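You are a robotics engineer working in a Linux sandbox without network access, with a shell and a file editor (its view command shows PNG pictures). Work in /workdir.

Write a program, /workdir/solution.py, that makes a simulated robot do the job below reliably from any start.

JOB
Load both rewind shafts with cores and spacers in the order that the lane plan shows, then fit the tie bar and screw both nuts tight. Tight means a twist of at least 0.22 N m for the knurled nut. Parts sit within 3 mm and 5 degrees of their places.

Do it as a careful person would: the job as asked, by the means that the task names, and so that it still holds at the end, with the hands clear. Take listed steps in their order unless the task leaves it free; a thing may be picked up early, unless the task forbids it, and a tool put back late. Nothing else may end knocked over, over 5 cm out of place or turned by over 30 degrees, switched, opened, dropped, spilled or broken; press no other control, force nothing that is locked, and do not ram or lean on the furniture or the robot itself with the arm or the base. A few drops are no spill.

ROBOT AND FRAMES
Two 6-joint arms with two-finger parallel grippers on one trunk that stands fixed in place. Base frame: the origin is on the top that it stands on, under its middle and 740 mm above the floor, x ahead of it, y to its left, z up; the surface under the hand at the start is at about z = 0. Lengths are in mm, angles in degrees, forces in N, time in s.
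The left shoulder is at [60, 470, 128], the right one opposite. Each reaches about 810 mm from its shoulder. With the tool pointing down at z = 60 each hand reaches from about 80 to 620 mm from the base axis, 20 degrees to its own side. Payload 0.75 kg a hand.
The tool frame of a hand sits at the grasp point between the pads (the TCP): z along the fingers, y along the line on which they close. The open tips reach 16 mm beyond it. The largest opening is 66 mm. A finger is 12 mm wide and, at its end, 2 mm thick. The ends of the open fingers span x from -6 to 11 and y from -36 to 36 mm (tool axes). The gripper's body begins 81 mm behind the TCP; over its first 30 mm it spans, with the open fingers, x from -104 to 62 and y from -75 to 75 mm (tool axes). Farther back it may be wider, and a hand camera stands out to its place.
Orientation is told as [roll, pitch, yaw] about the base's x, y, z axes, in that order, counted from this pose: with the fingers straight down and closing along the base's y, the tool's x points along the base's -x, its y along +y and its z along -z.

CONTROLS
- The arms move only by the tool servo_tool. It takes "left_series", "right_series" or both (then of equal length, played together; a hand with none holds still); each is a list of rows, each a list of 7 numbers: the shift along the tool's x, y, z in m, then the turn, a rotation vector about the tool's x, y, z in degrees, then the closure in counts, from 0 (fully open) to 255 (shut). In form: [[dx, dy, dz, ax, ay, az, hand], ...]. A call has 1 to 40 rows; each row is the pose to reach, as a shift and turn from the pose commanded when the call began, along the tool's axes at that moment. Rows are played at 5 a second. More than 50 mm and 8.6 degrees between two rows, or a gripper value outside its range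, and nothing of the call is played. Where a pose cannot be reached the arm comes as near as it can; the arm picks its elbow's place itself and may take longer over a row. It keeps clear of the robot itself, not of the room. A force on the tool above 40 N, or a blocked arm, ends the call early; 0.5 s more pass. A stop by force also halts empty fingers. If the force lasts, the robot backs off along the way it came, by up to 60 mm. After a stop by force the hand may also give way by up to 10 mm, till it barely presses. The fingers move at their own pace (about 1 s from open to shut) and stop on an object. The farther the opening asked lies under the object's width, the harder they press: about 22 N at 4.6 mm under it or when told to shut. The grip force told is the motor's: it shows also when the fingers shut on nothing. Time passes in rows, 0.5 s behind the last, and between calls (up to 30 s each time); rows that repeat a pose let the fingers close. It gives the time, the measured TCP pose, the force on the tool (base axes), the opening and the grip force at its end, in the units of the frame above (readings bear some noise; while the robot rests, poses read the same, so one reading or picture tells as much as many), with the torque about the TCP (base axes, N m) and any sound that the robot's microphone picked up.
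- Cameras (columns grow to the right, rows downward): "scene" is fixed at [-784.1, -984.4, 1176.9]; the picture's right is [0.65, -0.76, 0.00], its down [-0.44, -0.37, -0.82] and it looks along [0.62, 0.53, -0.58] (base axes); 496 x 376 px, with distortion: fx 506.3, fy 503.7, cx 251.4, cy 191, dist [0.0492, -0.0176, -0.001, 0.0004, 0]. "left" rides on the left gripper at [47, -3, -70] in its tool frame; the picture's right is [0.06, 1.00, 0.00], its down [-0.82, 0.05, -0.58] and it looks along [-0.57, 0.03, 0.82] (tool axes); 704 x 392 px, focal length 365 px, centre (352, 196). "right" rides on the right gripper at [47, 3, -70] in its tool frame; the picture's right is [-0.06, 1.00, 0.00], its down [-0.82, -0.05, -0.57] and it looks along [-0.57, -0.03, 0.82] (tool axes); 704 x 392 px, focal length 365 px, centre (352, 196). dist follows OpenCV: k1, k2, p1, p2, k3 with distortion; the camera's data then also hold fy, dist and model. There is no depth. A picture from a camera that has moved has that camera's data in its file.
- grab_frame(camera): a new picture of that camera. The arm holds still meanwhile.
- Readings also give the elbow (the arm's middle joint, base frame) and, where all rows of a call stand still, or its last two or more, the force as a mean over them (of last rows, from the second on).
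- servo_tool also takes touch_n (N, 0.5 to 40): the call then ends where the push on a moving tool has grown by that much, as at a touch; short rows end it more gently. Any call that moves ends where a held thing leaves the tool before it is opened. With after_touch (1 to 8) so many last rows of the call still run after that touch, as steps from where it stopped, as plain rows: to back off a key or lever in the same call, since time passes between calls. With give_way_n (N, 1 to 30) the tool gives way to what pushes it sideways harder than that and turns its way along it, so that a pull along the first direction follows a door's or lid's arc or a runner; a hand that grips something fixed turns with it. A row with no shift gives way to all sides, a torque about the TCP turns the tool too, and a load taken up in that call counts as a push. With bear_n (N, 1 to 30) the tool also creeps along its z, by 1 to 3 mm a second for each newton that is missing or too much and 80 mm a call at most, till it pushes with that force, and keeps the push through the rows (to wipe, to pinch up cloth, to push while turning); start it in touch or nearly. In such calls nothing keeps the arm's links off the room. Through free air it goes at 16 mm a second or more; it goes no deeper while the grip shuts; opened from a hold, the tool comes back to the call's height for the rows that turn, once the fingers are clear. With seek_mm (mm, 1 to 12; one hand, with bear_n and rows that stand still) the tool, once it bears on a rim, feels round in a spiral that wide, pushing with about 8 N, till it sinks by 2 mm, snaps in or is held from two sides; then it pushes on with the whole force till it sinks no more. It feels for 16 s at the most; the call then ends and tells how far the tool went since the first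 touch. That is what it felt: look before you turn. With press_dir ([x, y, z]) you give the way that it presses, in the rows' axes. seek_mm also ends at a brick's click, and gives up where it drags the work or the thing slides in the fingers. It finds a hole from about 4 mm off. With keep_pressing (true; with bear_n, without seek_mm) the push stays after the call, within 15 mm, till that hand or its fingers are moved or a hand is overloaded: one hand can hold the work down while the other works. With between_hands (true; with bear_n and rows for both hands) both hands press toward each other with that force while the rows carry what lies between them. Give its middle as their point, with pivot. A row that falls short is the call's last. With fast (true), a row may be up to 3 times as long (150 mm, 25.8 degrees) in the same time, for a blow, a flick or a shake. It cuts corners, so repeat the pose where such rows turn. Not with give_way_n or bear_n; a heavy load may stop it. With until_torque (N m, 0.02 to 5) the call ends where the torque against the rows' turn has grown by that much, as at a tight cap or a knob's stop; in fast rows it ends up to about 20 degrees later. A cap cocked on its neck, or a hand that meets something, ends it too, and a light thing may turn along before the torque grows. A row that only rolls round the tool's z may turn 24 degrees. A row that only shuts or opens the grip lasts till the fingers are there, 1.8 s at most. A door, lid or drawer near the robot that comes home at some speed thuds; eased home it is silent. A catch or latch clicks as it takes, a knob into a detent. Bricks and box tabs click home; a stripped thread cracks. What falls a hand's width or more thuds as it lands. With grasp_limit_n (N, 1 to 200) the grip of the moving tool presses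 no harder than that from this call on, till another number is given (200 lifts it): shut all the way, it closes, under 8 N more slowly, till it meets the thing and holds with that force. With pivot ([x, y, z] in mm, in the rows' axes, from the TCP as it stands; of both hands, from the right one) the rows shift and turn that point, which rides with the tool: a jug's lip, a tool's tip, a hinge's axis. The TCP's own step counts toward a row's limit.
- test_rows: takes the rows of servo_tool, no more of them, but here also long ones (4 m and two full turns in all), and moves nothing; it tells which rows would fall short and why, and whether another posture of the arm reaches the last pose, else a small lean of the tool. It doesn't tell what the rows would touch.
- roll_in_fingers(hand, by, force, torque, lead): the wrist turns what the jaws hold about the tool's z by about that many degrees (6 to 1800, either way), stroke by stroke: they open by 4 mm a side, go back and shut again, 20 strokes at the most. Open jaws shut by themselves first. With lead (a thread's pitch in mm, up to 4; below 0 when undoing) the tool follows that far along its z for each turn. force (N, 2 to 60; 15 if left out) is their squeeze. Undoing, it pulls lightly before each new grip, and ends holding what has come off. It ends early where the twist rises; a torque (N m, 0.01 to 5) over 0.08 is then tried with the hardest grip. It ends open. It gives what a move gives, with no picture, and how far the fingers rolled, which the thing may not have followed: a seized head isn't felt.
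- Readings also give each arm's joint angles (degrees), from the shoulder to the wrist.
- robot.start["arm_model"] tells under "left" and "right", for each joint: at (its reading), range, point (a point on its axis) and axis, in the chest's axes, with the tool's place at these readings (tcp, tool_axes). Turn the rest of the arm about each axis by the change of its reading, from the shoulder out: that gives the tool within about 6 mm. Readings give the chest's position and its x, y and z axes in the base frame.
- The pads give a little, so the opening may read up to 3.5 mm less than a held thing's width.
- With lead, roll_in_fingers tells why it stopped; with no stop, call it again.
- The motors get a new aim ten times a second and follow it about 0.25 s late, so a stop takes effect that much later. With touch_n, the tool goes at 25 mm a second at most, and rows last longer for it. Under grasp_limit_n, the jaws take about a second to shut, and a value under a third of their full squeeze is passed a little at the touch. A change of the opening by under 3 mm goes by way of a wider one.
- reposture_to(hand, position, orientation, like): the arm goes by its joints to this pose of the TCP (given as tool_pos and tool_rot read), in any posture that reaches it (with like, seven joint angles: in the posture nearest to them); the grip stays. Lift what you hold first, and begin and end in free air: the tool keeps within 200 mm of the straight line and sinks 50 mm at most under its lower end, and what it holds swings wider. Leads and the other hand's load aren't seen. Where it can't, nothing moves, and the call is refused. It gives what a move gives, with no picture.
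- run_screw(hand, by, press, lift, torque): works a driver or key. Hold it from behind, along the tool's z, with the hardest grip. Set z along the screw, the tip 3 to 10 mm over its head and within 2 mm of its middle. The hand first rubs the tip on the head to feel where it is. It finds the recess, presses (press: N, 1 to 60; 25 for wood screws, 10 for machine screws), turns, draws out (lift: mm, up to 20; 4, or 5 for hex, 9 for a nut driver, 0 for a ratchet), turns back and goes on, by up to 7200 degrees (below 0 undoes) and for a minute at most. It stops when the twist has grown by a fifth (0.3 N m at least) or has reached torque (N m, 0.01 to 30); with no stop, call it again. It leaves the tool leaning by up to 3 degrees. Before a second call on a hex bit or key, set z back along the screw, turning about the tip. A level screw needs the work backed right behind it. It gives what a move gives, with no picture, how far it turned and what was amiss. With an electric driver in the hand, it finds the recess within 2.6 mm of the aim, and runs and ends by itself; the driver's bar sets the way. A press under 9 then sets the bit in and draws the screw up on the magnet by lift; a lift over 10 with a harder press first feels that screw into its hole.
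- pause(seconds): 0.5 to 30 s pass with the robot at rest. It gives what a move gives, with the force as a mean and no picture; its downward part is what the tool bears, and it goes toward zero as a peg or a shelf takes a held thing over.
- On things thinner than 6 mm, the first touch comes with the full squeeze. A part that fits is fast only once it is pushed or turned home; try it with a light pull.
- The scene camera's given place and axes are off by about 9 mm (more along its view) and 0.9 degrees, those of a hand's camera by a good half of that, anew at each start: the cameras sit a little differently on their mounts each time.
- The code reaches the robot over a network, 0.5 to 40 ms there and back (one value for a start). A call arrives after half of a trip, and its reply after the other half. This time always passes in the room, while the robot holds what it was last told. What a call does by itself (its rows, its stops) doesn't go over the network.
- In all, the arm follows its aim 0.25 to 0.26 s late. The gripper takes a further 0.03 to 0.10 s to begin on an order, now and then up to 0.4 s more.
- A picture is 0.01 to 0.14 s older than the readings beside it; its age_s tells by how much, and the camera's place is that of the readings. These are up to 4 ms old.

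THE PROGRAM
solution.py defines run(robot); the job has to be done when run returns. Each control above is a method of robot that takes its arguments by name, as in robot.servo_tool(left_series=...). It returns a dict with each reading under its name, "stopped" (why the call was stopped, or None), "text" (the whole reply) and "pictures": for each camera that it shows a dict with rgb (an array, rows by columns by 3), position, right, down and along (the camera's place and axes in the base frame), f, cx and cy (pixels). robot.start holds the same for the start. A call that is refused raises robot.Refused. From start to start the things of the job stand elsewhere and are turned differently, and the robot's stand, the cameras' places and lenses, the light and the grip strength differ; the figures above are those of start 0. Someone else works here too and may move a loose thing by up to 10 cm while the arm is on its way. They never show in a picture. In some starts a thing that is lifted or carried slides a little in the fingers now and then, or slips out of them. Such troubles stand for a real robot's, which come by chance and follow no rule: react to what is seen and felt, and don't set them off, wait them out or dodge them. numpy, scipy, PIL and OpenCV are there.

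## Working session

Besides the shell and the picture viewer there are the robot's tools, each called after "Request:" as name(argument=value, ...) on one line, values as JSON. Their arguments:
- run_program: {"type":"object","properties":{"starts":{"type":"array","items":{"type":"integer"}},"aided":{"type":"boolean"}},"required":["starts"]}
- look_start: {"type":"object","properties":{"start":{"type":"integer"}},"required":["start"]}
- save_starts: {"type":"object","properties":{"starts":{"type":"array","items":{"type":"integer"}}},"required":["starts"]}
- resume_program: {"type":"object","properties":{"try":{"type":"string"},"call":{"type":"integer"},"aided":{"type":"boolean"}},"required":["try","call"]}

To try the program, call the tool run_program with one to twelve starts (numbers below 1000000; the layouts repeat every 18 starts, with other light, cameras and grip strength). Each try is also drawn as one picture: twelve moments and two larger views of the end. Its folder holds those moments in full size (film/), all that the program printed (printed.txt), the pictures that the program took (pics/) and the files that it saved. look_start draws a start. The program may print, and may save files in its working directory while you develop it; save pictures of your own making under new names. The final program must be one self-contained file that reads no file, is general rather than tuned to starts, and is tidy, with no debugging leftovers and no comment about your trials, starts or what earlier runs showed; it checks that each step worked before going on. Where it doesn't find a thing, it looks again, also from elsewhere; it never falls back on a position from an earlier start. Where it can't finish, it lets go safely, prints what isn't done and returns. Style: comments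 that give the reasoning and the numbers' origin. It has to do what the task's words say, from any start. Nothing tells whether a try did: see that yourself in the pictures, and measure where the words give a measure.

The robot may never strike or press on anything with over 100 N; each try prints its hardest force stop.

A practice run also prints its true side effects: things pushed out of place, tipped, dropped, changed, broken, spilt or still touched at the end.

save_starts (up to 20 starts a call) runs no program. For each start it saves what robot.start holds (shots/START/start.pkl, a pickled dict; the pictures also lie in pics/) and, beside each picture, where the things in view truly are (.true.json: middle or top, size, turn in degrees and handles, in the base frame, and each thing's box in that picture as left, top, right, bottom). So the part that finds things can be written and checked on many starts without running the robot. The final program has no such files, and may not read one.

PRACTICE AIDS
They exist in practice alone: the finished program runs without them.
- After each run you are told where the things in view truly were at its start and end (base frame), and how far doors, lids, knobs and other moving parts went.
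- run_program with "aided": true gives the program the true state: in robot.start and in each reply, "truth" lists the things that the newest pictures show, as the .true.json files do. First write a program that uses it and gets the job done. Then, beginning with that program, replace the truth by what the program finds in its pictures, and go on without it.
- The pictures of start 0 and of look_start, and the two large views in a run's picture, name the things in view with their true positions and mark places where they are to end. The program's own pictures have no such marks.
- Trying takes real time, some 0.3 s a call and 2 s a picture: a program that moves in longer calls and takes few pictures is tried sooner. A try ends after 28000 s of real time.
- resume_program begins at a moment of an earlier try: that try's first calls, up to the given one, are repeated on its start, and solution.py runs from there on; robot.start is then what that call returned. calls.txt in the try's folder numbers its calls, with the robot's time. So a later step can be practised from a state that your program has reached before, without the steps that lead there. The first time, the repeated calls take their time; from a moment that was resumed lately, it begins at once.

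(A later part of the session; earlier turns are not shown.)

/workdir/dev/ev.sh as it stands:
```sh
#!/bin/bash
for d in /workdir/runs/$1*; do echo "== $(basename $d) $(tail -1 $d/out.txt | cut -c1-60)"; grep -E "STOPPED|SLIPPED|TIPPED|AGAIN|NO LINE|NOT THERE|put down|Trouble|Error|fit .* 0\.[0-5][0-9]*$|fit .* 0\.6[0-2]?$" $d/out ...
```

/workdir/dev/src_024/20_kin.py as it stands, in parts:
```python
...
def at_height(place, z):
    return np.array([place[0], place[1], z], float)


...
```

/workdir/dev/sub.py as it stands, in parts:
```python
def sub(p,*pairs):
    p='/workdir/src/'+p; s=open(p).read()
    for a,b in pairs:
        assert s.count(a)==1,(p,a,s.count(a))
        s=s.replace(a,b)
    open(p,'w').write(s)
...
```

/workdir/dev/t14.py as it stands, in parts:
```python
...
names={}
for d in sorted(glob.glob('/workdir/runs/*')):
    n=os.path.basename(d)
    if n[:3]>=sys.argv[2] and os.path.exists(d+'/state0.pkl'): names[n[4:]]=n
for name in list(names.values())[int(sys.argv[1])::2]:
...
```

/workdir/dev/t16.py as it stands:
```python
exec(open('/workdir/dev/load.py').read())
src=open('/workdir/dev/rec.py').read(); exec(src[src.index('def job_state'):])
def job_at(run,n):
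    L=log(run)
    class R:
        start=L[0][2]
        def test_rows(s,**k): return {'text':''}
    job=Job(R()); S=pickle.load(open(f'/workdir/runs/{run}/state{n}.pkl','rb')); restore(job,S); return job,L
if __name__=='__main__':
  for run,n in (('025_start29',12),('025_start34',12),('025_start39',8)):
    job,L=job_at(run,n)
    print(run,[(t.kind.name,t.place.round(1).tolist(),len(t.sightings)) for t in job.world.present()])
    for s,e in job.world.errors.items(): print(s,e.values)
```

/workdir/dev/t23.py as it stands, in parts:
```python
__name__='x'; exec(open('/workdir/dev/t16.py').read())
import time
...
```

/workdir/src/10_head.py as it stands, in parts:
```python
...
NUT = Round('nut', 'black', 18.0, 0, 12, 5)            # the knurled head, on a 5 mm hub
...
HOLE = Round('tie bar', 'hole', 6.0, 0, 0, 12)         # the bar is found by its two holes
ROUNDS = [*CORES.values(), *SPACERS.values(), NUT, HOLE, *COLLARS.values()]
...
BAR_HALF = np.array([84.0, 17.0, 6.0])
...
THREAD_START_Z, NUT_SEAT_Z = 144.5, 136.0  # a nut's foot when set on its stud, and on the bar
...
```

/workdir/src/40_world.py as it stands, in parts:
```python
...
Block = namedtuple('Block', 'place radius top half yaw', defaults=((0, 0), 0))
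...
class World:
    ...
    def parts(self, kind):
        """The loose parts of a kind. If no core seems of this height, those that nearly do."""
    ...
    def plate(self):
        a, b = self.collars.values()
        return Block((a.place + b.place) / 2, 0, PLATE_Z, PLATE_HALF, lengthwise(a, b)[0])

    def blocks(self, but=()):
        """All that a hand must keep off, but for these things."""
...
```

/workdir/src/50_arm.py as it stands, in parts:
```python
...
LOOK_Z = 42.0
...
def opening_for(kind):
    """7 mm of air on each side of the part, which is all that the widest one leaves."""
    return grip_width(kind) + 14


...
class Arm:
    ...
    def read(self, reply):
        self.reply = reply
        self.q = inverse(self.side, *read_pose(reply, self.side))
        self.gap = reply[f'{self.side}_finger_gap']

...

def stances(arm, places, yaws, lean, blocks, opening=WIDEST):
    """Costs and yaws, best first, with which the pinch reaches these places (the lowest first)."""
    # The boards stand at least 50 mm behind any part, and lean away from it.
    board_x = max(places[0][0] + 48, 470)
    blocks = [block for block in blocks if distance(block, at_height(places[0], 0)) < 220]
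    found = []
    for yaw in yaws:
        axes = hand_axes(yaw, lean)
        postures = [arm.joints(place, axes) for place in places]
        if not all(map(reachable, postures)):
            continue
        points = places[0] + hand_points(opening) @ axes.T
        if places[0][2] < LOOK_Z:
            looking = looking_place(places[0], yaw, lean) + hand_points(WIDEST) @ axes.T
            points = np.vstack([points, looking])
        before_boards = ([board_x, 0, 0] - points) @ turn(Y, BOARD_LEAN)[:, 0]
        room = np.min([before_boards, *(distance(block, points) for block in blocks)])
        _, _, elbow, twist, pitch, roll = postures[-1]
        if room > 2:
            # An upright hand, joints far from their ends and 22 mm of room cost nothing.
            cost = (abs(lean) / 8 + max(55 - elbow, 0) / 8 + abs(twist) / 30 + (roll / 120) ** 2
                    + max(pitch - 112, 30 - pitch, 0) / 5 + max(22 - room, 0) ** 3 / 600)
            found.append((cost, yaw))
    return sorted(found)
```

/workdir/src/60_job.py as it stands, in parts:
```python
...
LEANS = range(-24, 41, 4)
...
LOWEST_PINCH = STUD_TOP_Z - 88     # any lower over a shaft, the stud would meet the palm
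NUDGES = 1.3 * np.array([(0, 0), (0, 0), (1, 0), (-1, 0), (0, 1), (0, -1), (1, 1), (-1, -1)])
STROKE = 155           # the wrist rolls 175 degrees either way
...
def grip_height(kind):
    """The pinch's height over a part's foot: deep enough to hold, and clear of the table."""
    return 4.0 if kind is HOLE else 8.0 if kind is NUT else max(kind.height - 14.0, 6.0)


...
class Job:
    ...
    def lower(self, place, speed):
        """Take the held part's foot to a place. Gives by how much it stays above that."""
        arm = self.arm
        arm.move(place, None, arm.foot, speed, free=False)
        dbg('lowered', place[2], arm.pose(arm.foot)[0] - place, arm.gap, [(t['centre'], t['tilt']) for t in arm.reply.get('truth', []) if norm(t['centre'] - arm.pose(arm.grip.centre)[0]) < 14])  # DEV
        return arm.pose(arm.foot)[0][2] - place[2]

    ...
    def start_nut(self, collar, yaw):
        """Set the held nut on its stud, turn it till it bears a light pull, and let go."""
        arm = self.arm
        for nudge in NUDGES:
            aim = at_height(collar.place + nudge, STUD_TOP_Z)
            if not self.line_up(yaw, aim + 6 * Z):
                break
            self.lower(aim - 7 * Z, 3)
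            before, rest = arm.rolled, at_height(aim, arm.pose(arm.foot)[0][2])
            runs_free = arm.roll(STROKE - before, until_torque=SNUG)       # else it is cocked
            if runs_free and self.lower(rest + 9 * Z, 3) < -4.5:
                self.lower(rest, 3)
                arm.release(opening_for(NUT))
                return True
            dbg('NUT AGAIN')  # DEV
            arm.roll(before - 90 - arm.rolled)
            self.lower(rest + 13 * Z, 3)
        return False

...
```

```bash
cd /workdir; cp -r src dev/src_026; dev/ev.sh 026; for d in runs/026_*; do grep -h " plan " $d/out.txt | awk '{for(i=4;i<=NF;i++) if($i ~ /^\[/){ if($(i-1)>9) print; break}}'; done
cat > dev/t24.py <<'E'
__name__='x'; exec(open('/workdir/dev/t16.py').read())
import os
def dbg(*a): pass
src=open('/workdir/src/50_arm.py').read(); exec(src[src.index('def stances'):].replace('def stances','def rooms').replace('(cost, yaw)','(cost, yaw, room, elbow)'))
names={}
for d in sorted(glob.glob('/workdir/runs/*')):
    n=os.path.basename(d)
    if n[:3]>='018' and os.path.exists(d+'/state0.pkl'): names[int(n[9:])%18]=n
for k in sorted(names)[int(sys.argv[1])::2]:
    job,L=job_at(names[k],0); w=job.world; p=w.plate(); out=[]
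    for kind in ROUNDS[:8]:
        w.fitted=[Block(p.place,0,136,BAR_HALF[:2],p.yaw),Block(w.collars['A'].place,18,153)]*(kind is NUT)
        for part in w.parts(kind):
            places=[at_height(part.place,z) for z in (grip_height(kind),LOOK_Z)]
            but=list(part.things)+[t for t in w.things if kind in (NUT,HOLE) and t.kind in ROUNDS[:6]]
            o=[(*x,lean) for arm in job.arms for lean in LEANS for x in rooms(arm,places,part.yaws,lean,w.blocks(but),opening_for(kind))]
            if not o: out.append(f'{kind.name} {part.place.round()} NONE')
            elif min(o)[0]>6 or min(o)[2]<10: b=min(o); out.append(f'{kind.name} {part.place.round()} cost {b[0]:.1f} room {b[2]:.1f} elbow {b[3]:.0f} lean {b[4]} n{len(o)}')
    print(k,names[k],*out,sep='\n    ',flush=True)
E
export OMP_NUM_THREADS=1 OPENBLAS_NUM_THREADS=1; (python3 dev/t24.py 0 > /tmp/a & python3 dev/t24.py 1 > /tmp/b; wait); cat /tmp/a /tmp/b
```

```text
== 026_start11 [501 980s] real 751.59 cpu 119.79
[275 555s] put down [230.  25.   0.] 65
[300 608s] fit nut [ 1.47  0.57  4.06 22.14 -0.08] 0.43
[392 774s] put down [230. -75.   0.] 60
[412 812s] fit nut [ 1.83  0.14  2.49 19.1  -0.05] 0.38
== 026_start21 [549 1052s] real 789.92 cpu 127.48
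[122 250s] put down [230.   0.   0.] -95
[295 599s] BAR AGAIN
[413 812s] put down [230. -75.   0.] -65
[439 864s] fit nut [ 1.8   0.24  2.38 18.21 -0.07] 0.41
== 026_start29 [571 1082s] real 801.92 cpu 129.11
[225 444s] TIPPED -5.81
[227 447s] NO LINE UP [60.94 52.59 19.55  0.48 89.43 -0.69]
[228 447s] put down [205.  75.   0.] -70
[336 648s] put down [230.  25.   0.] 65
[439 853s] put down [230. -75.   0.] 60
[463 896s] fit nut [ 2.7  -0.29  0.86 16.48  0.01] 0.42
== 026_start3 [522 1027s] real 784.07 cpu 130.99
[115 240s] NOT THERE [('spacer 30 mm', array([ 412.59, -204.62])), ('tie bar', array([ 212.22, -230.86]))]
[125 262s] put down [230.   0.   0.] -70
[325 654s] fit nut [ 2.49 -0.08 -0.27 11.43  0.06] 0.38
[410 812s] put down [230. -75.   0.] -70
[432 859s] fit nut [ 1.9   0.08  1.95 17.41 -0.  ] 0.49
== 026_start34 [517 982s] real 757.05 cpu 119.12
[245 485s] put down [230.  25.   0.] -65
[393 757s] put down [ 230. -125.    0.] -75
== 026_start39 [564 1105s] real 805.29 cpu 129.73
[125 249s] put down [230.   0.   0.] -85
[334 669s] NUT AGAIN
[342 687s] NUT AGAIN
[351 705s] NUT AGAIN
[360 724s] STOPPED ['stopped in row 9 (left hand): the held thing left the tool; the commanded pose is now the measured one']
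[360 724s] SLIPPED nut 0.0 [371.43  34.99 166.09]
[439 872s] put down [230. -75.   0.] -65
[464 922s] fit nut [ 2.6  -0.62  0.35 19.39 -0.02] 0.41
[468 927s] fit nut [ 2.68 -0.55  0.2  19.21 -0.01] 0.41
[267 539s] plan nut 10.44 [ 379.5  -386.72] right 10 0 None
[375 743s] plan nut 23.52 [455.73   5.72] right 110 20 None
[113 230s] plan core 22 mm 11.92 [ 88.15 323.89] left -95 -12 None
[232 484s] plan core 22 mm 16.31 [453.93  -9.67] right 0 12 55
[393 782s] plan nut 12.93 [467.62  58.35] left -25 4 None
[321 623s] plan nut 10.55 [ 379.62 -386.75] right 10 0 None
[430 833s] plan nut 23.45 [455.61   5.49] right 110 20 None
[111 227s] plan core 22 mm 12.02 [ 88.52 323.99] left -95 -12 None
[117 243s] plan core 22 mm 12.1 [ 30.02 285.97] left -100 0 None
[242 503s] plan core 22 mm 16.39 [454.29  -9.66] right 0 12 55
[396 790s] plan nut 12.93 [468.05  58.62] left -25 4 None
[236 470s] plan spacer 22 mm 10.15 [415.32 109.97] left -55 0 None
[384 738s] plan nut 12.89 [518.86  53.25] left -40 20 None
[117 232s] plan core 22 mm 11.92 [ 88.91 323.93] left -95 -12 None
[243 499s] plan core 22 mm 16.31 [454.1   -9.59] right 0 12 55
[429 855s] plan nut 12.92 [467.71  58.68] left -25 4 None
0
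    020_start18
2
    020_start20
4
    020_start22
6
    020_start24
8
    023_start8
10
    020_start28
12
    019_start12
15
    018_start15
17
    018_start17
1
    020_start19
3
    026_start39
    core 22 mm [454. -10.] cost 8.4 room 9.0 elbow 27 lean 8 n8
5
    020_start23
7
    020_start7
9
    023_start9
11
    026_start29
    nut [456.   6.] cost 13.4 room 6.4 elbow 28 lean 20 n18
14
    023_start14
16
    026_start34
```

```bash
cd /workdir; awk '/STEP nut A/,/STEP nut B/' runs/026_start39/out.txt | cut -c1-210 | head -75
```

```text
[310 623s] STEP nut A
[310 623s] plan nut 0.35 [302.55 285.81] left -40 0 -54.52
[315 637s]   settle 0 [-2.92  3.09 15.68 -0.   -0.14 -0.01] [ 0.14  0.33 -0.39 -0.19  0.39  0.18] 126.0
[316 639s]   settle 1 [-0.91  1.03 -1.21 -0.07 -0.22  0.15] [ 0.14  0.21 -0.06 -0.25  0.04  0.3 ] 127.0
[316 639s]   settle 0 [-0.91  1.03 17.79 -0.07 -0.22  0.15] [ 0.14  0.21 -0.06 -0.25  0.04  0.3 ] 127.0
[317 640s]   settle 1 [ 0.53 -0.58 -0.11  0.04 -0.06  0.12] [ 0.18  0.28 -0.14 -0.3   0.04  0.46] 128.0
[318 642s]   settle 2 [-1.58  1.33 -2.09  0.33  0.77 -0.06] [ 0.09  0.47 -0.1  -0.14  0.18  0.22] 128.0
[319 643s]   settle 3 [ 0.63  0.52 -0.75  0.49  0.49  0.04] [ 0.04  0.53 -0.11 -0.23  0.15  0.25] 127.0
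[320 644s]   settle 4 [ 1.16 -0.41  0.16  0.43  0.41  0.05] [ 0.04  0.51 -0.17 -0.31  0.1   0.34] 127.0
[321 646s]   settle 5 [-0.44 -1.57  0.21  0.35  0.76 -0.54] [ 0.14  0.53 -0.3  -0.17  0.24  0.02] 127.0
[322 647s]   settle 6 [ 0.41  0.64 -0.95  0.54  0.56  0.45] [ 0.09  0.55 -0.25 -0.25  0.15  0.3 ] 127.0
[323 649s]   settle 7 [-0.5   0.7  -0.86  0.69  0.72 -0.14] [ 0.11  0.55 -0.18 -0.34  0.16  0.29] 127.0
[324 651s] gripped 34.8 25.9 [-0.08  0.02 11.53]
[326 655s] fit nut [ 0.86  0.04 -0.71  1.53 -0.  ] 0.91
[326 655s]   settle 0 [ 2.24 -1.86 33.15 -2.6  -1.49 -0.03] [-0.01  0.06  0.74 -0.15 -0.26  0.19] 38.0
[327 658s]   settle 1 [ 0.02 -1.26  0.77 -0.06 -0.08 -0.15] [ 0.04  0.23  0.36 -0.17 -0.1   0.15] 42.0
[328 659s]   settle 2 [-1.1   1.39 -2.4   0.74  0.5   0.18] [ 0.05  0.34  0.45 -0.18  0.11  0.27] 43.0
[329 660s]   settle 3 [ 1.66 -1.3   2.15 -0.11  0.01 -0.22] [-0.    0.5  -0.08 -0.13  0.23  0.09] 41.0
[330 662s]   settle 4 [ 0.32  0.26 -1.7   0.46  0.41 -0.22] [-0.05  0.5   0.14 -0.09  0.07 -0.08] 42.0
[331 662s] fit nut [ 0.21 -0.05 -0.38 -0.81 -0.01] 0.78
[332 665s] lowered 140.5 [ 0.06 -0.45  3.97] 34.8 [([364.0, 38.0, 154.0], 1)]
[334 669s] lowered 153.47 [-0.18 -0.38  1.84] 34.8 [([364.0, 38.0, 165.0], 0)]
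[334 669s] NUT AGAIN
[336 675s] lowered 157.47 [-0.81 -0.16  1.44] 34.8 [([362.0, 38.0, 169.0], 1)]
[337 675s] fit nut [ 0.14  0.02 -0.09 -0.49 -0.01] 0.76
[337 675s]   settle 0 [-0.63 -0.01  5.33 -0.47 -0.06 89.95] [-0.05  0.5   0.14 -0.09  0.07 -0.08] 42.0
[338 679s]   settle 1 [-0.33 -0.39  0.8  -0.22 -0.07  0.32] [-0.03  0.38  0.27 -0.05 -0.07  0.14] 43.0
[339 679s] fit nut [ 0.02 -0.01 -0.03 -0.13 -0.  ] 0.82
[340 682s] lowered 140.5 [-0.31  0.6   4.78] 34.8 [([363.0, 39.0, 155.0], 1)]
[342 687s] lowered 154.28 [0.14 0.17 1.81] 34.1 [([363.0, 39.0, 166.0], 2)]
[342 687s] NUT AGAIN
[344 692s] lowered 158.28 [-0.79 -0.36  4.29] 34.1 [([364.0, 39.0, 172.0], 2)]
[345 692s] fit nut [ 1.85 -0.15  0.1   2.49  0.  ] 0.7
[345 692s]   settle 0 [-0.88  0.3   9.21 -0.73  0.21 89.38] [-0.03  0.38  0.27 -0.05 -0.07  0.14] 41.0
[346 696s]   settle 1 [ 0.11 -0.46  1.92 -0.01 -0.17  0.14] [ 0.01  0.45 -0.07 -0.13  0.14  0.25] 43.0
[347 696s] fit nut [ 0.01  0.07 -0.29  2.46 -0.01] 0.82
[347 696s]   settle 0 [-0.11 -0.04  1.66 -0.01 -0.17  0.14] [ 0.01  0.45 -0.07 -0.13  0.14  0.25] 43.0
[348 696s] fit nut [ 0.02  0.01 -0.02  0.03 -0.  ] 0.82
[349 701s] lowered 140.5 [1.02 0.63 5.37] 33.8 [([366.0, 39.0, 155.0], 2)]
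[351 705s] lowered 154.87 [-0.73  0.96  0.77] 33.8 [([364.0, 39.0, 165.0], 4)]
[351 705s] NUT AGAIN
[353 710s] lowered 158.87 [-1.04  1.51  2.41] 33.8 [([364.0, 40.0, 171.0], 3)]
[354 710s] fit nut [ 0.19 -0.05 -0.25 -0.41 -0.01] 0.74
[354 710s]   settle 0 [ 1.79  1.61  7.52 -0.96  0.01 88.94] [ 0.01  0.45 -0.07 -0.13  0.14  0.25] 43.0
[355 715s]   settle 1 [ 0.26  0.98 -3.16  0.25  0.   -0.21] [-0.    0.38  0.4  -0.21 -0.15  0.1 ] 45.0
[356 716s]   settle 2 [-0.03  0.06  2.35 -0.2  -0.06 -0.18] [-0.02  0.35  0.19 -0.17  0.02 -0.02] 44.0
[357 716s] fit nut [-0.08  0.01  0.15  0.34  0.  ] 0.82
[358 720s] lowered 140.5 [1.5  0.27 4.57] 33.8 [([364.0, 38.0, 155.0], 1)]
[360 724s] STOPPED ['stopped in row 9 (left hand): the held thing left the tool; the commanded pose is now the measured one']
[360 724s] SLIPPED nut 0.0 [371.43  34.99 166.09]
[362 730s]   settle 0 [ 0.92 -1.27 11.5  -1.67 -1.11  0.01] [-0.02  0.35  0.19 -0.17  0.02 -0.02] 45.0
[363 732s]   settle 1 [ 0.4  -0.28 -4.91  0.45  0.08  0.03] [-0.02  0.35  0.19 -0.17  0.02 -0.02] 45.0
[364 733s]   settle 2 [ 0.34  0.2  -1.54  0.42  0.28  0.07] [-0.03  0.36  0.2  -0.18  0.02 -0.02] 44.0
[365 737s] gripped 35.5 7.1 [-0.14  0.01 10.44]
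[366 741s] stroke 143.21 0.07 [([364.0, 38.0, 151.0], 0), ([464.0, 58.0, 9.0], 0)]
[368 746s]   settle 0 [ 0.93  0.9  -1.99  0.79  0.65  0.  ] [-0.03  0.36  0.2  -0.18  0.02 -0.02] 44.0
[369 747s]   settle 1 [ 0.02  0.48 -0.1   0.78  0.65  0.12] [-0.04  0.37  0.21 -0.16  0.05 -0.  ] 43.0
[370 751s] gripped 35.5 6.4 [ 0.24  0.11 12.02]
[371 754s] stroke 141.92 -0.01 [([364.0, 38.0, 150.0], 0), ([464.0, 58.0, 9.0], 0)]
[373 759s]   settle 0 [ 1.04 -1.75  0.42  0.81  0.45  0.  ] [-0.04  0.37  0.21 -0.16  0.05 -0.  ] 42.0
[374 760s]   settle 1 [-0.3  -0.22  1.04 -0.13  0.08 -0.22] [-0.04  0.36  0.16 -0.12  0.08 -0.06] 46.0
[375 764s] gripped 35.0 6.6 [ 0.18  0.06 13.46]
[376 767s] stroke 140.64 0.05 [([364.0, 38.0, 148.0], 0), ([464.0, 58.0, 9.0], 0)]
[378 772s]   settle 0 [ 0.13  0.43  5.39 -0.27 -0.35  0.  ] [-0.04  0.36  0.16 -0.12  0.08 -0.06] 46.0
[379 774s]   settle 1 [ 0.34  0.08  5.59 -0.47 -0.39  0.19] [-0.05  0.33 -0.16 -0.13  0.33 -0.  ] 46.0
[380 775s]   settle 2 [ 0.54 -0.04 -1.41 -0.35 -0.37 -0.17] [-0.05  0.31 -0.02 -0.17  0.15 -0.08] 47.0
[381 778s] gripped 34.6 7.5 [-0.13  0.08 10.77]
[382 782s] stroke 139.35 0.04 [([364.0, 38.0, 147.0], 0), ([464.0, 58.0, 9.0], 0)]
[384 787s]   settle 0 [-0.44  1.52 -0.31 -0.17 -0.35  0.  ] [-0.05  0.31 -0.02 -0.17  0.15 -0.08] 48.0
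[385 788s]   settle 1 [-0.03  0.97  0.08 -0.38 -0.39  0.3 ] [-0.06  0.3  -0.03 -0.22  0.24  0.04] 48.0
[386 792s] gripped 35.5 6.8 [ 0.36  0.18 12.51]
[387 796s] stroke 138.07 0.07 [([364.0, 38.0, 146.0], 0), ([464.0, 58.0, 9.0], 0)]
[389 801s]   settle 0 [-0.06  0.51  5.49 -0.91 -0.67  0.  ] [-0.06  0.3  -0.03 -0.22  0.24  0.04] 48.0
[390 802s]   settle 1 [ 0.08  0.32 -4.31  0.16  0.22  0.03] [-0.09  0.36  0.27 -0.17  0.    0.02] 47.0
[391 804s]   settle 2 [ 0.07  0.02 -2.01  0.25  0.24  0.06] [-0.1   0.48  0.24 -0.15  0.03  0.04] 47.0
```

```bash
cd /workdir; for d in runs/019_* runs/02[0356]_*; do grep -A1 "lowered 140.5" $d/out.txt | grep -v '^--' | paste - - | sed "s/^/$(basename $d) /" | sed -E 's/\[[0-9]+ [0-9]+s\] lowered//g' | cut -c1-170; done
```

```text
020_start14  140.5 [-0.37 -0.12  4.05] 33.9 [([364.0, 88.0, 153.0], 0)]	 153.55 [-1.    0.43 -9.41] 33.9 [([364.0, 88.0, 152.0], 0)]
020_start14  140.5 [ 1.49 -0.65  6.71] 34.9 [([365.0, -28.0, 155.0], 1)]	 156.21 [0.83 0.27 3.2 ] 34.9 [([365.0, -26.0, 167.0], 1)]
020_start14  140.5 [ 0.03 -0.06  4.46] 34.9 [([364.0, -28.0, 153.0], 0)]	 153.96 [-0.5  -1.57 -9.53] 34.9 [([364.0, -28.0, 152.0], 0)]
020_start18  140.5 [-0.28  0.08  4.92] 34.1 [([364.0, 38.0, 153.0], 0)]	 154.42 [-1.33  1.   -9.51] 34.1 [([364.0, 38.0, 152.0], 0)]
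020_start18  140.5 [0.1  0.32 4.2 ] 34.3 [([364.0, -78.0, 153.0], 0)]	 153.7 [-1.22 -2.39 -9.44] 34.3 [([364.0, -78.0, 152.0], 0)]
020_start19  140.5 [0.14 0.09 3.96] 35.0 [([364.0, 38.0, 153.0], 0)]	 153.46 [-0.52  0.61 -9.4 ] 35.0 [([364.0, 38.0, 152.0], 0)]
020_start19  140.5 [0.09 0.47 3.98] 34.6 [([364.0, -78.0, 153.0], 0)]	 153.48 [-1.17 -1.51 -9.54] 34.6 [([364.0, -78.0, 152.0], 0)]
020_start20  140.5 [-0.11  0.02  3.91] 34.0 [([364.0, 38.0, 153.0], 0)]	 153.41 [-0.75  0.65 -9.42] 33.8 [([364.0, 38.0, 152.0], 0)]
020_start20  140.5 [0.14 0.15 3.86] 34.4 [([364.0, -78.0, 153.0], 0)]	 153.36 [-0.17 -0.04 -9.27] 34.0 [([364.0, -78.0, 152.0], 0)]
020_start21  140.5 [-0.36  0.37  4.67] 34.7 [([364.0, 38.0, 153.0], 0)]	 154.17 [-0.78  0.6  -9.5 ] 34.7 [([364.0, 38.0, 152.0], 0)]
020_start21  140.5 [0.37 0.5  4.11] 35.0 [([364.0, -78.0, 153.0], 0)]	 153.61 [-0.81 -0.83 -9.67] 35.0 [([364.0, -78.0, 152.0], 0)]
020_start22  140.5 [-0.04 -0.05  4.29] 34.9 [([364.0, 38.0, 153.0], 0)]	 153.79 [-0.2  -0.09 -9.46] 34.9 [([364.0, 38.0, 152.0], 0)]
020_start22  140.5 [0.23 0.26 3.85] 34.0 [([364.0, -78.0, 153.0], 0)]	 153.35 [-0.93 -1.4  -9.44] 33.9 [([364.0, -78.0, 152.0], 0)]
020_start23  140.5 [0.01 0.04 3.7 ] 33.9 [([364.0, -62.0, 153.0], 0)]	 153.2 [-0.33 -0.   -9.31] 33.9 [([364.0, -62.0, 152.0], 0)]
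020_start23  140.5 [0.74 0.25 3.54] 34.1 [([364.0, -178.0, 153.0], 0)]	 153.04 [-0.51 -0.89 -7.82] 33.9 [([364.0, -178.0, 152.0], 0)]
020_start24  140.5 [0.11 0.27 4.04] 34.5 [([364.0, 88.0, 153.0], 0)]	 153.54 [ 0.47  0.47 -9.72] 34.5 [([364.0, 88.0, 152.0], 0)]
020_start24  140.5 [-0.32 -0.14  4.09] 34.8 [([364.0, -28.0, 153.0], 0)]	 153.59 [-0.58 -0.65 -9.45] 34.8 [([364.0, -28.0, 152.0], 0)]
020_start26  140.5 [ 0.03 -0.09  3.8 ] 34.7 [([364.0, 138.0, 153.0], 0)]	 153.3 [-1.37  0.8  -9.76] 34.7 [([364.0, 138.0, 152.0], 0)]
020_start26  140.5 [ 0.57 -0.51  5.99] 34.8 [([365.0, 21.0, 155.0], 2)]	 155.49 [ -0.67   0.94 -10.81] 34.4 [([364.0, 22.0, 152.0], 0)]
020_start27  140.5 [ 0.78 -0.79  3.94] 33.9 [([364.0, 38.0, 153.0], 0)]	 153.44 [-1.79  1.28 -8.87] 33.9 [([364.0, 38.0, 152.0], 0)]
020_start27  140.5 [-0.01 -0.06  4.26] 34.7 [([364.0, -78.0, 153.0], 0)]	 153.76 [-0.45 -0.86 -9.74] 34.7 [([364.0, -78.0, 152.0], 0)]
020_start28  140.5 [-0.3  -0.02  4.12] 34.9 [([314.0, 88.0, 153.0], 0)]	 153.62 [-0.55  0.31 -9.57] 34.9 [([314.0, 88.0, 152.0], 0)]
020_start28  140.5 [0.14 0.14 4.34] 34.7 [([314.0, -28.0, 153.0], 0)]	 153.84 [-0.7  -1.84 -9.33] 34.7 [([314.0, -28.0, 152.0], 0)]
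020_start7  140.5 [0.09 0.01 4.22] 34.0 [([364.0, 38.0, 153.0], 0)]	 153.72 [-1.12  1.01 -9.72] 33.9 [([364.0, 38.0, 152.0], 0)]
020_start7  140.5 [ 0.07 -0.16  4.43] 33.9 [([364.0, -78.0, 153.0], 0)]	 153.93 [-0.72 -0.94 -9.39] 33.8 [([364.0, -78.0, 152.0], 0)]
023_start14  140.5 [ 0.5  -0.31  2.88] 33.9 [([364.0, 88.0, 153.0], 0)]	 152.38 [-0.3   0.15 -9.35] 33.9 [([364.0, 88.0, 152.0], 0)]
023_start14  140.5 [0.04 0.02 3.36] 34.9 [([364.0, -28.0, 153.0], 0)]	 152.86 [ 0.22 -0.41 -9.71] 34.9 [([364.0, -28.0, 152.0], 0)]
023_start16  140.5 [0.2  0.56 3.25] 34.8 [([364.0, -12.0, 153.0], 0)]	 152.75 [ 0.31  0.44 -9.26] 34.8 [([364.0, -12.0, 152.0], 0)]
023_start16  140.5 [-0.03  0.02  3.35] 34.8 [([364.0, -128.0, 153.0], 0)]	 152.85 [-0.63 -0.58 -8.77] 34.6 [([364.0, -128.0, 152.0], 0)]
023_start9  140.5 [ 0.08 -0.27  3.12] 34.2 [([364.0, 38.0, 153.0], 0)]	 152.62 [-0.81  0.28 -9.55] 34.0 [([364.0, 38.0, 152.0], 0)]
023_start9  140.5 [0.09 0.27 2.96] 34.5 [([364.0, -78.0, 153.0], 0)]	 152.46 [-0.01 -0.75 -7.38] 34.0 [([364.0, -78.0, 152.0], 0)]
025_start29  140.5 [ 0.54 -0.56  2.65] 34.7 [([364.0, 38.0, 153.0], 0)]	 152.15 [-0.47  0.39 -9.41] 34.7 [([364.0, 38.0, 152.0], 0)]
025_start34  140.5 [0.51 0.58 3.41] 34.9 [([364.0, -12.0, 153.0], 0)]	 152.91 [ 0.25  0.02 -9.18] 34.9 [([364.0, -12.0, 152.0], 0)]
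026_start11  140.5 [0.27 0.02 3.27] 35.0 [([364.0, 38.0, 153.0], 0)]	 152.77 [-0.23  0.12 -9.39] 35.0 [([364.0, 38.0, 152.0], 0)]
026_start11  140.5 [-0.02  0.04  3.44] 34.6 [([364.0, -78.0, 153.0], 0)]	 152.94 [-0.27 -0.71 -9.22] 34.6 [([364.0, -78.0, 152.0], 0)]
026_start21  140.5 [ 0.1  -0.    3.06] 35.0 [([364.0, 38.0, 153.0], 0)]	 152.56 [-0.41  0.41 -9.52] 35.0 [([364.0, 38.0, 152.0], 0)]
026_start21  140.5 [0.45 0.2  3.53] 35.0 [([364.0, -78.0, 153.0], 0)]	 153.03 [-0.61 -1.16 -9.33] 35.0 [([364.0, -78.0, 152.0], 0)]
026_start29  140.5 [ 0.32 -0.38  3.13] 34.7 [([364.0, 38.0, 153.0], 0)]	 152.63 [-0.29  0.36 -9.58] 34.7 [([364.0, 38.0, 152.0], 0)]
026_start29  140.5 [0.07 0.12 3.4 ] 34.7 [([364.0, -78.0, 153.0], 0)]	 152.9 [-0.17 -0.37 -9.39] 34.7 [([364.0, -78.0, 152.0], 0)]
026_start3  140.5 [0.12 0.03 3.38] 34.9 [([364.0, 38.0, 153.0], 0)]	 152.88 [-0.27  0.21 -9.49] 34.9 [([364.0, 38.0, 152.0], 0)]
026_start3  140.5 [-0.03 -0.01  3.32] 34.9 [([364.0, -78.0, 153.0], 0)]	 152.82 [-0.49 -1.   -9.38] 34.7 [([364.0, -78.0, 152.0], 0)]
026_start34  140.5 [0.29 0.3  3.29] 34.9 [([364.0, -12.0, 153.0], 0)]	 152.79 [ 0.11  0.62 -8.9 ] 34.6 [([364.0, -12.0, 152.0], 0)]
026_start34  140.5 [0.22 0.69 3.46] 33.8 [([364.0, -128.0, 153.0], 0)]	 152.96 [-0.61 -0.22 -9.53] 33.8 [([364.0, -128.0, 152.0], 0)]
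026_start39  140.5 [ 0.06 -0.45  3.97] 34.8 [([364.0, 38.0, 154.0], 1)]	 153.47 [-0.18 -0.38  1.84] 34.8 [([364.0, 38.0, 165.0], 0)]
026_start39  140.5 [-0.31  0.6   4.78] 34.8 [([363.0, 39.0, 155.0], 1)]	 154.28 [0.14 0.17 1.81] 34.1 [([363.0, 39.0, 166.0], 2)]
026_start39  140.5 [1.02 0.63 5.37] 33.8 [([366.0, 39.0, 155.0], 2)]	 154.87 [-0.73  0.96  0.77] 33.8 [([364.0, 39.0, 165.0], 4)]
026_start39  140.5 [1.5  0.27 4.57] 33.8 [([364.0, 38.0, 155.0], 1)]	[360 724s] STOPPED ['stopped in row 9 (left hand): the held thing left the tool; the commanded pose i
026_start39  140.5 [-0.32 -0.12  4.33] 34.8 [([364.0, -78.0, 153.0], 0)]	 153.83 [-0.48 -0.34 -9.19] 34.8 [([364.0, -78.0, 152.0], 0)]
```

```bash
cd /workdir; python3 - <<'E'
exec(open('dev/sub.py').read())
sub('60_job.py',
("NUDGES = 1.3 * np.array(","# Where to aim on each try at a stud. A nut or the bar finds it from under a millimetre off.\nNUDGES = 0.8 * np.array("),
("            self.lower(aim - 7 * Z, 3)\n","            self.lower(at_height(aim, THREAD_START_Z - 6), 3)              # a push of about 10 N\n"))
E
python3 dev/lint.py; dev/build.sh dev
```

```text
unknown attrs {'SPREAD'}
unknown names set()
unused ['_', '__init__', 'run']
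long []
1529 solution.py
```

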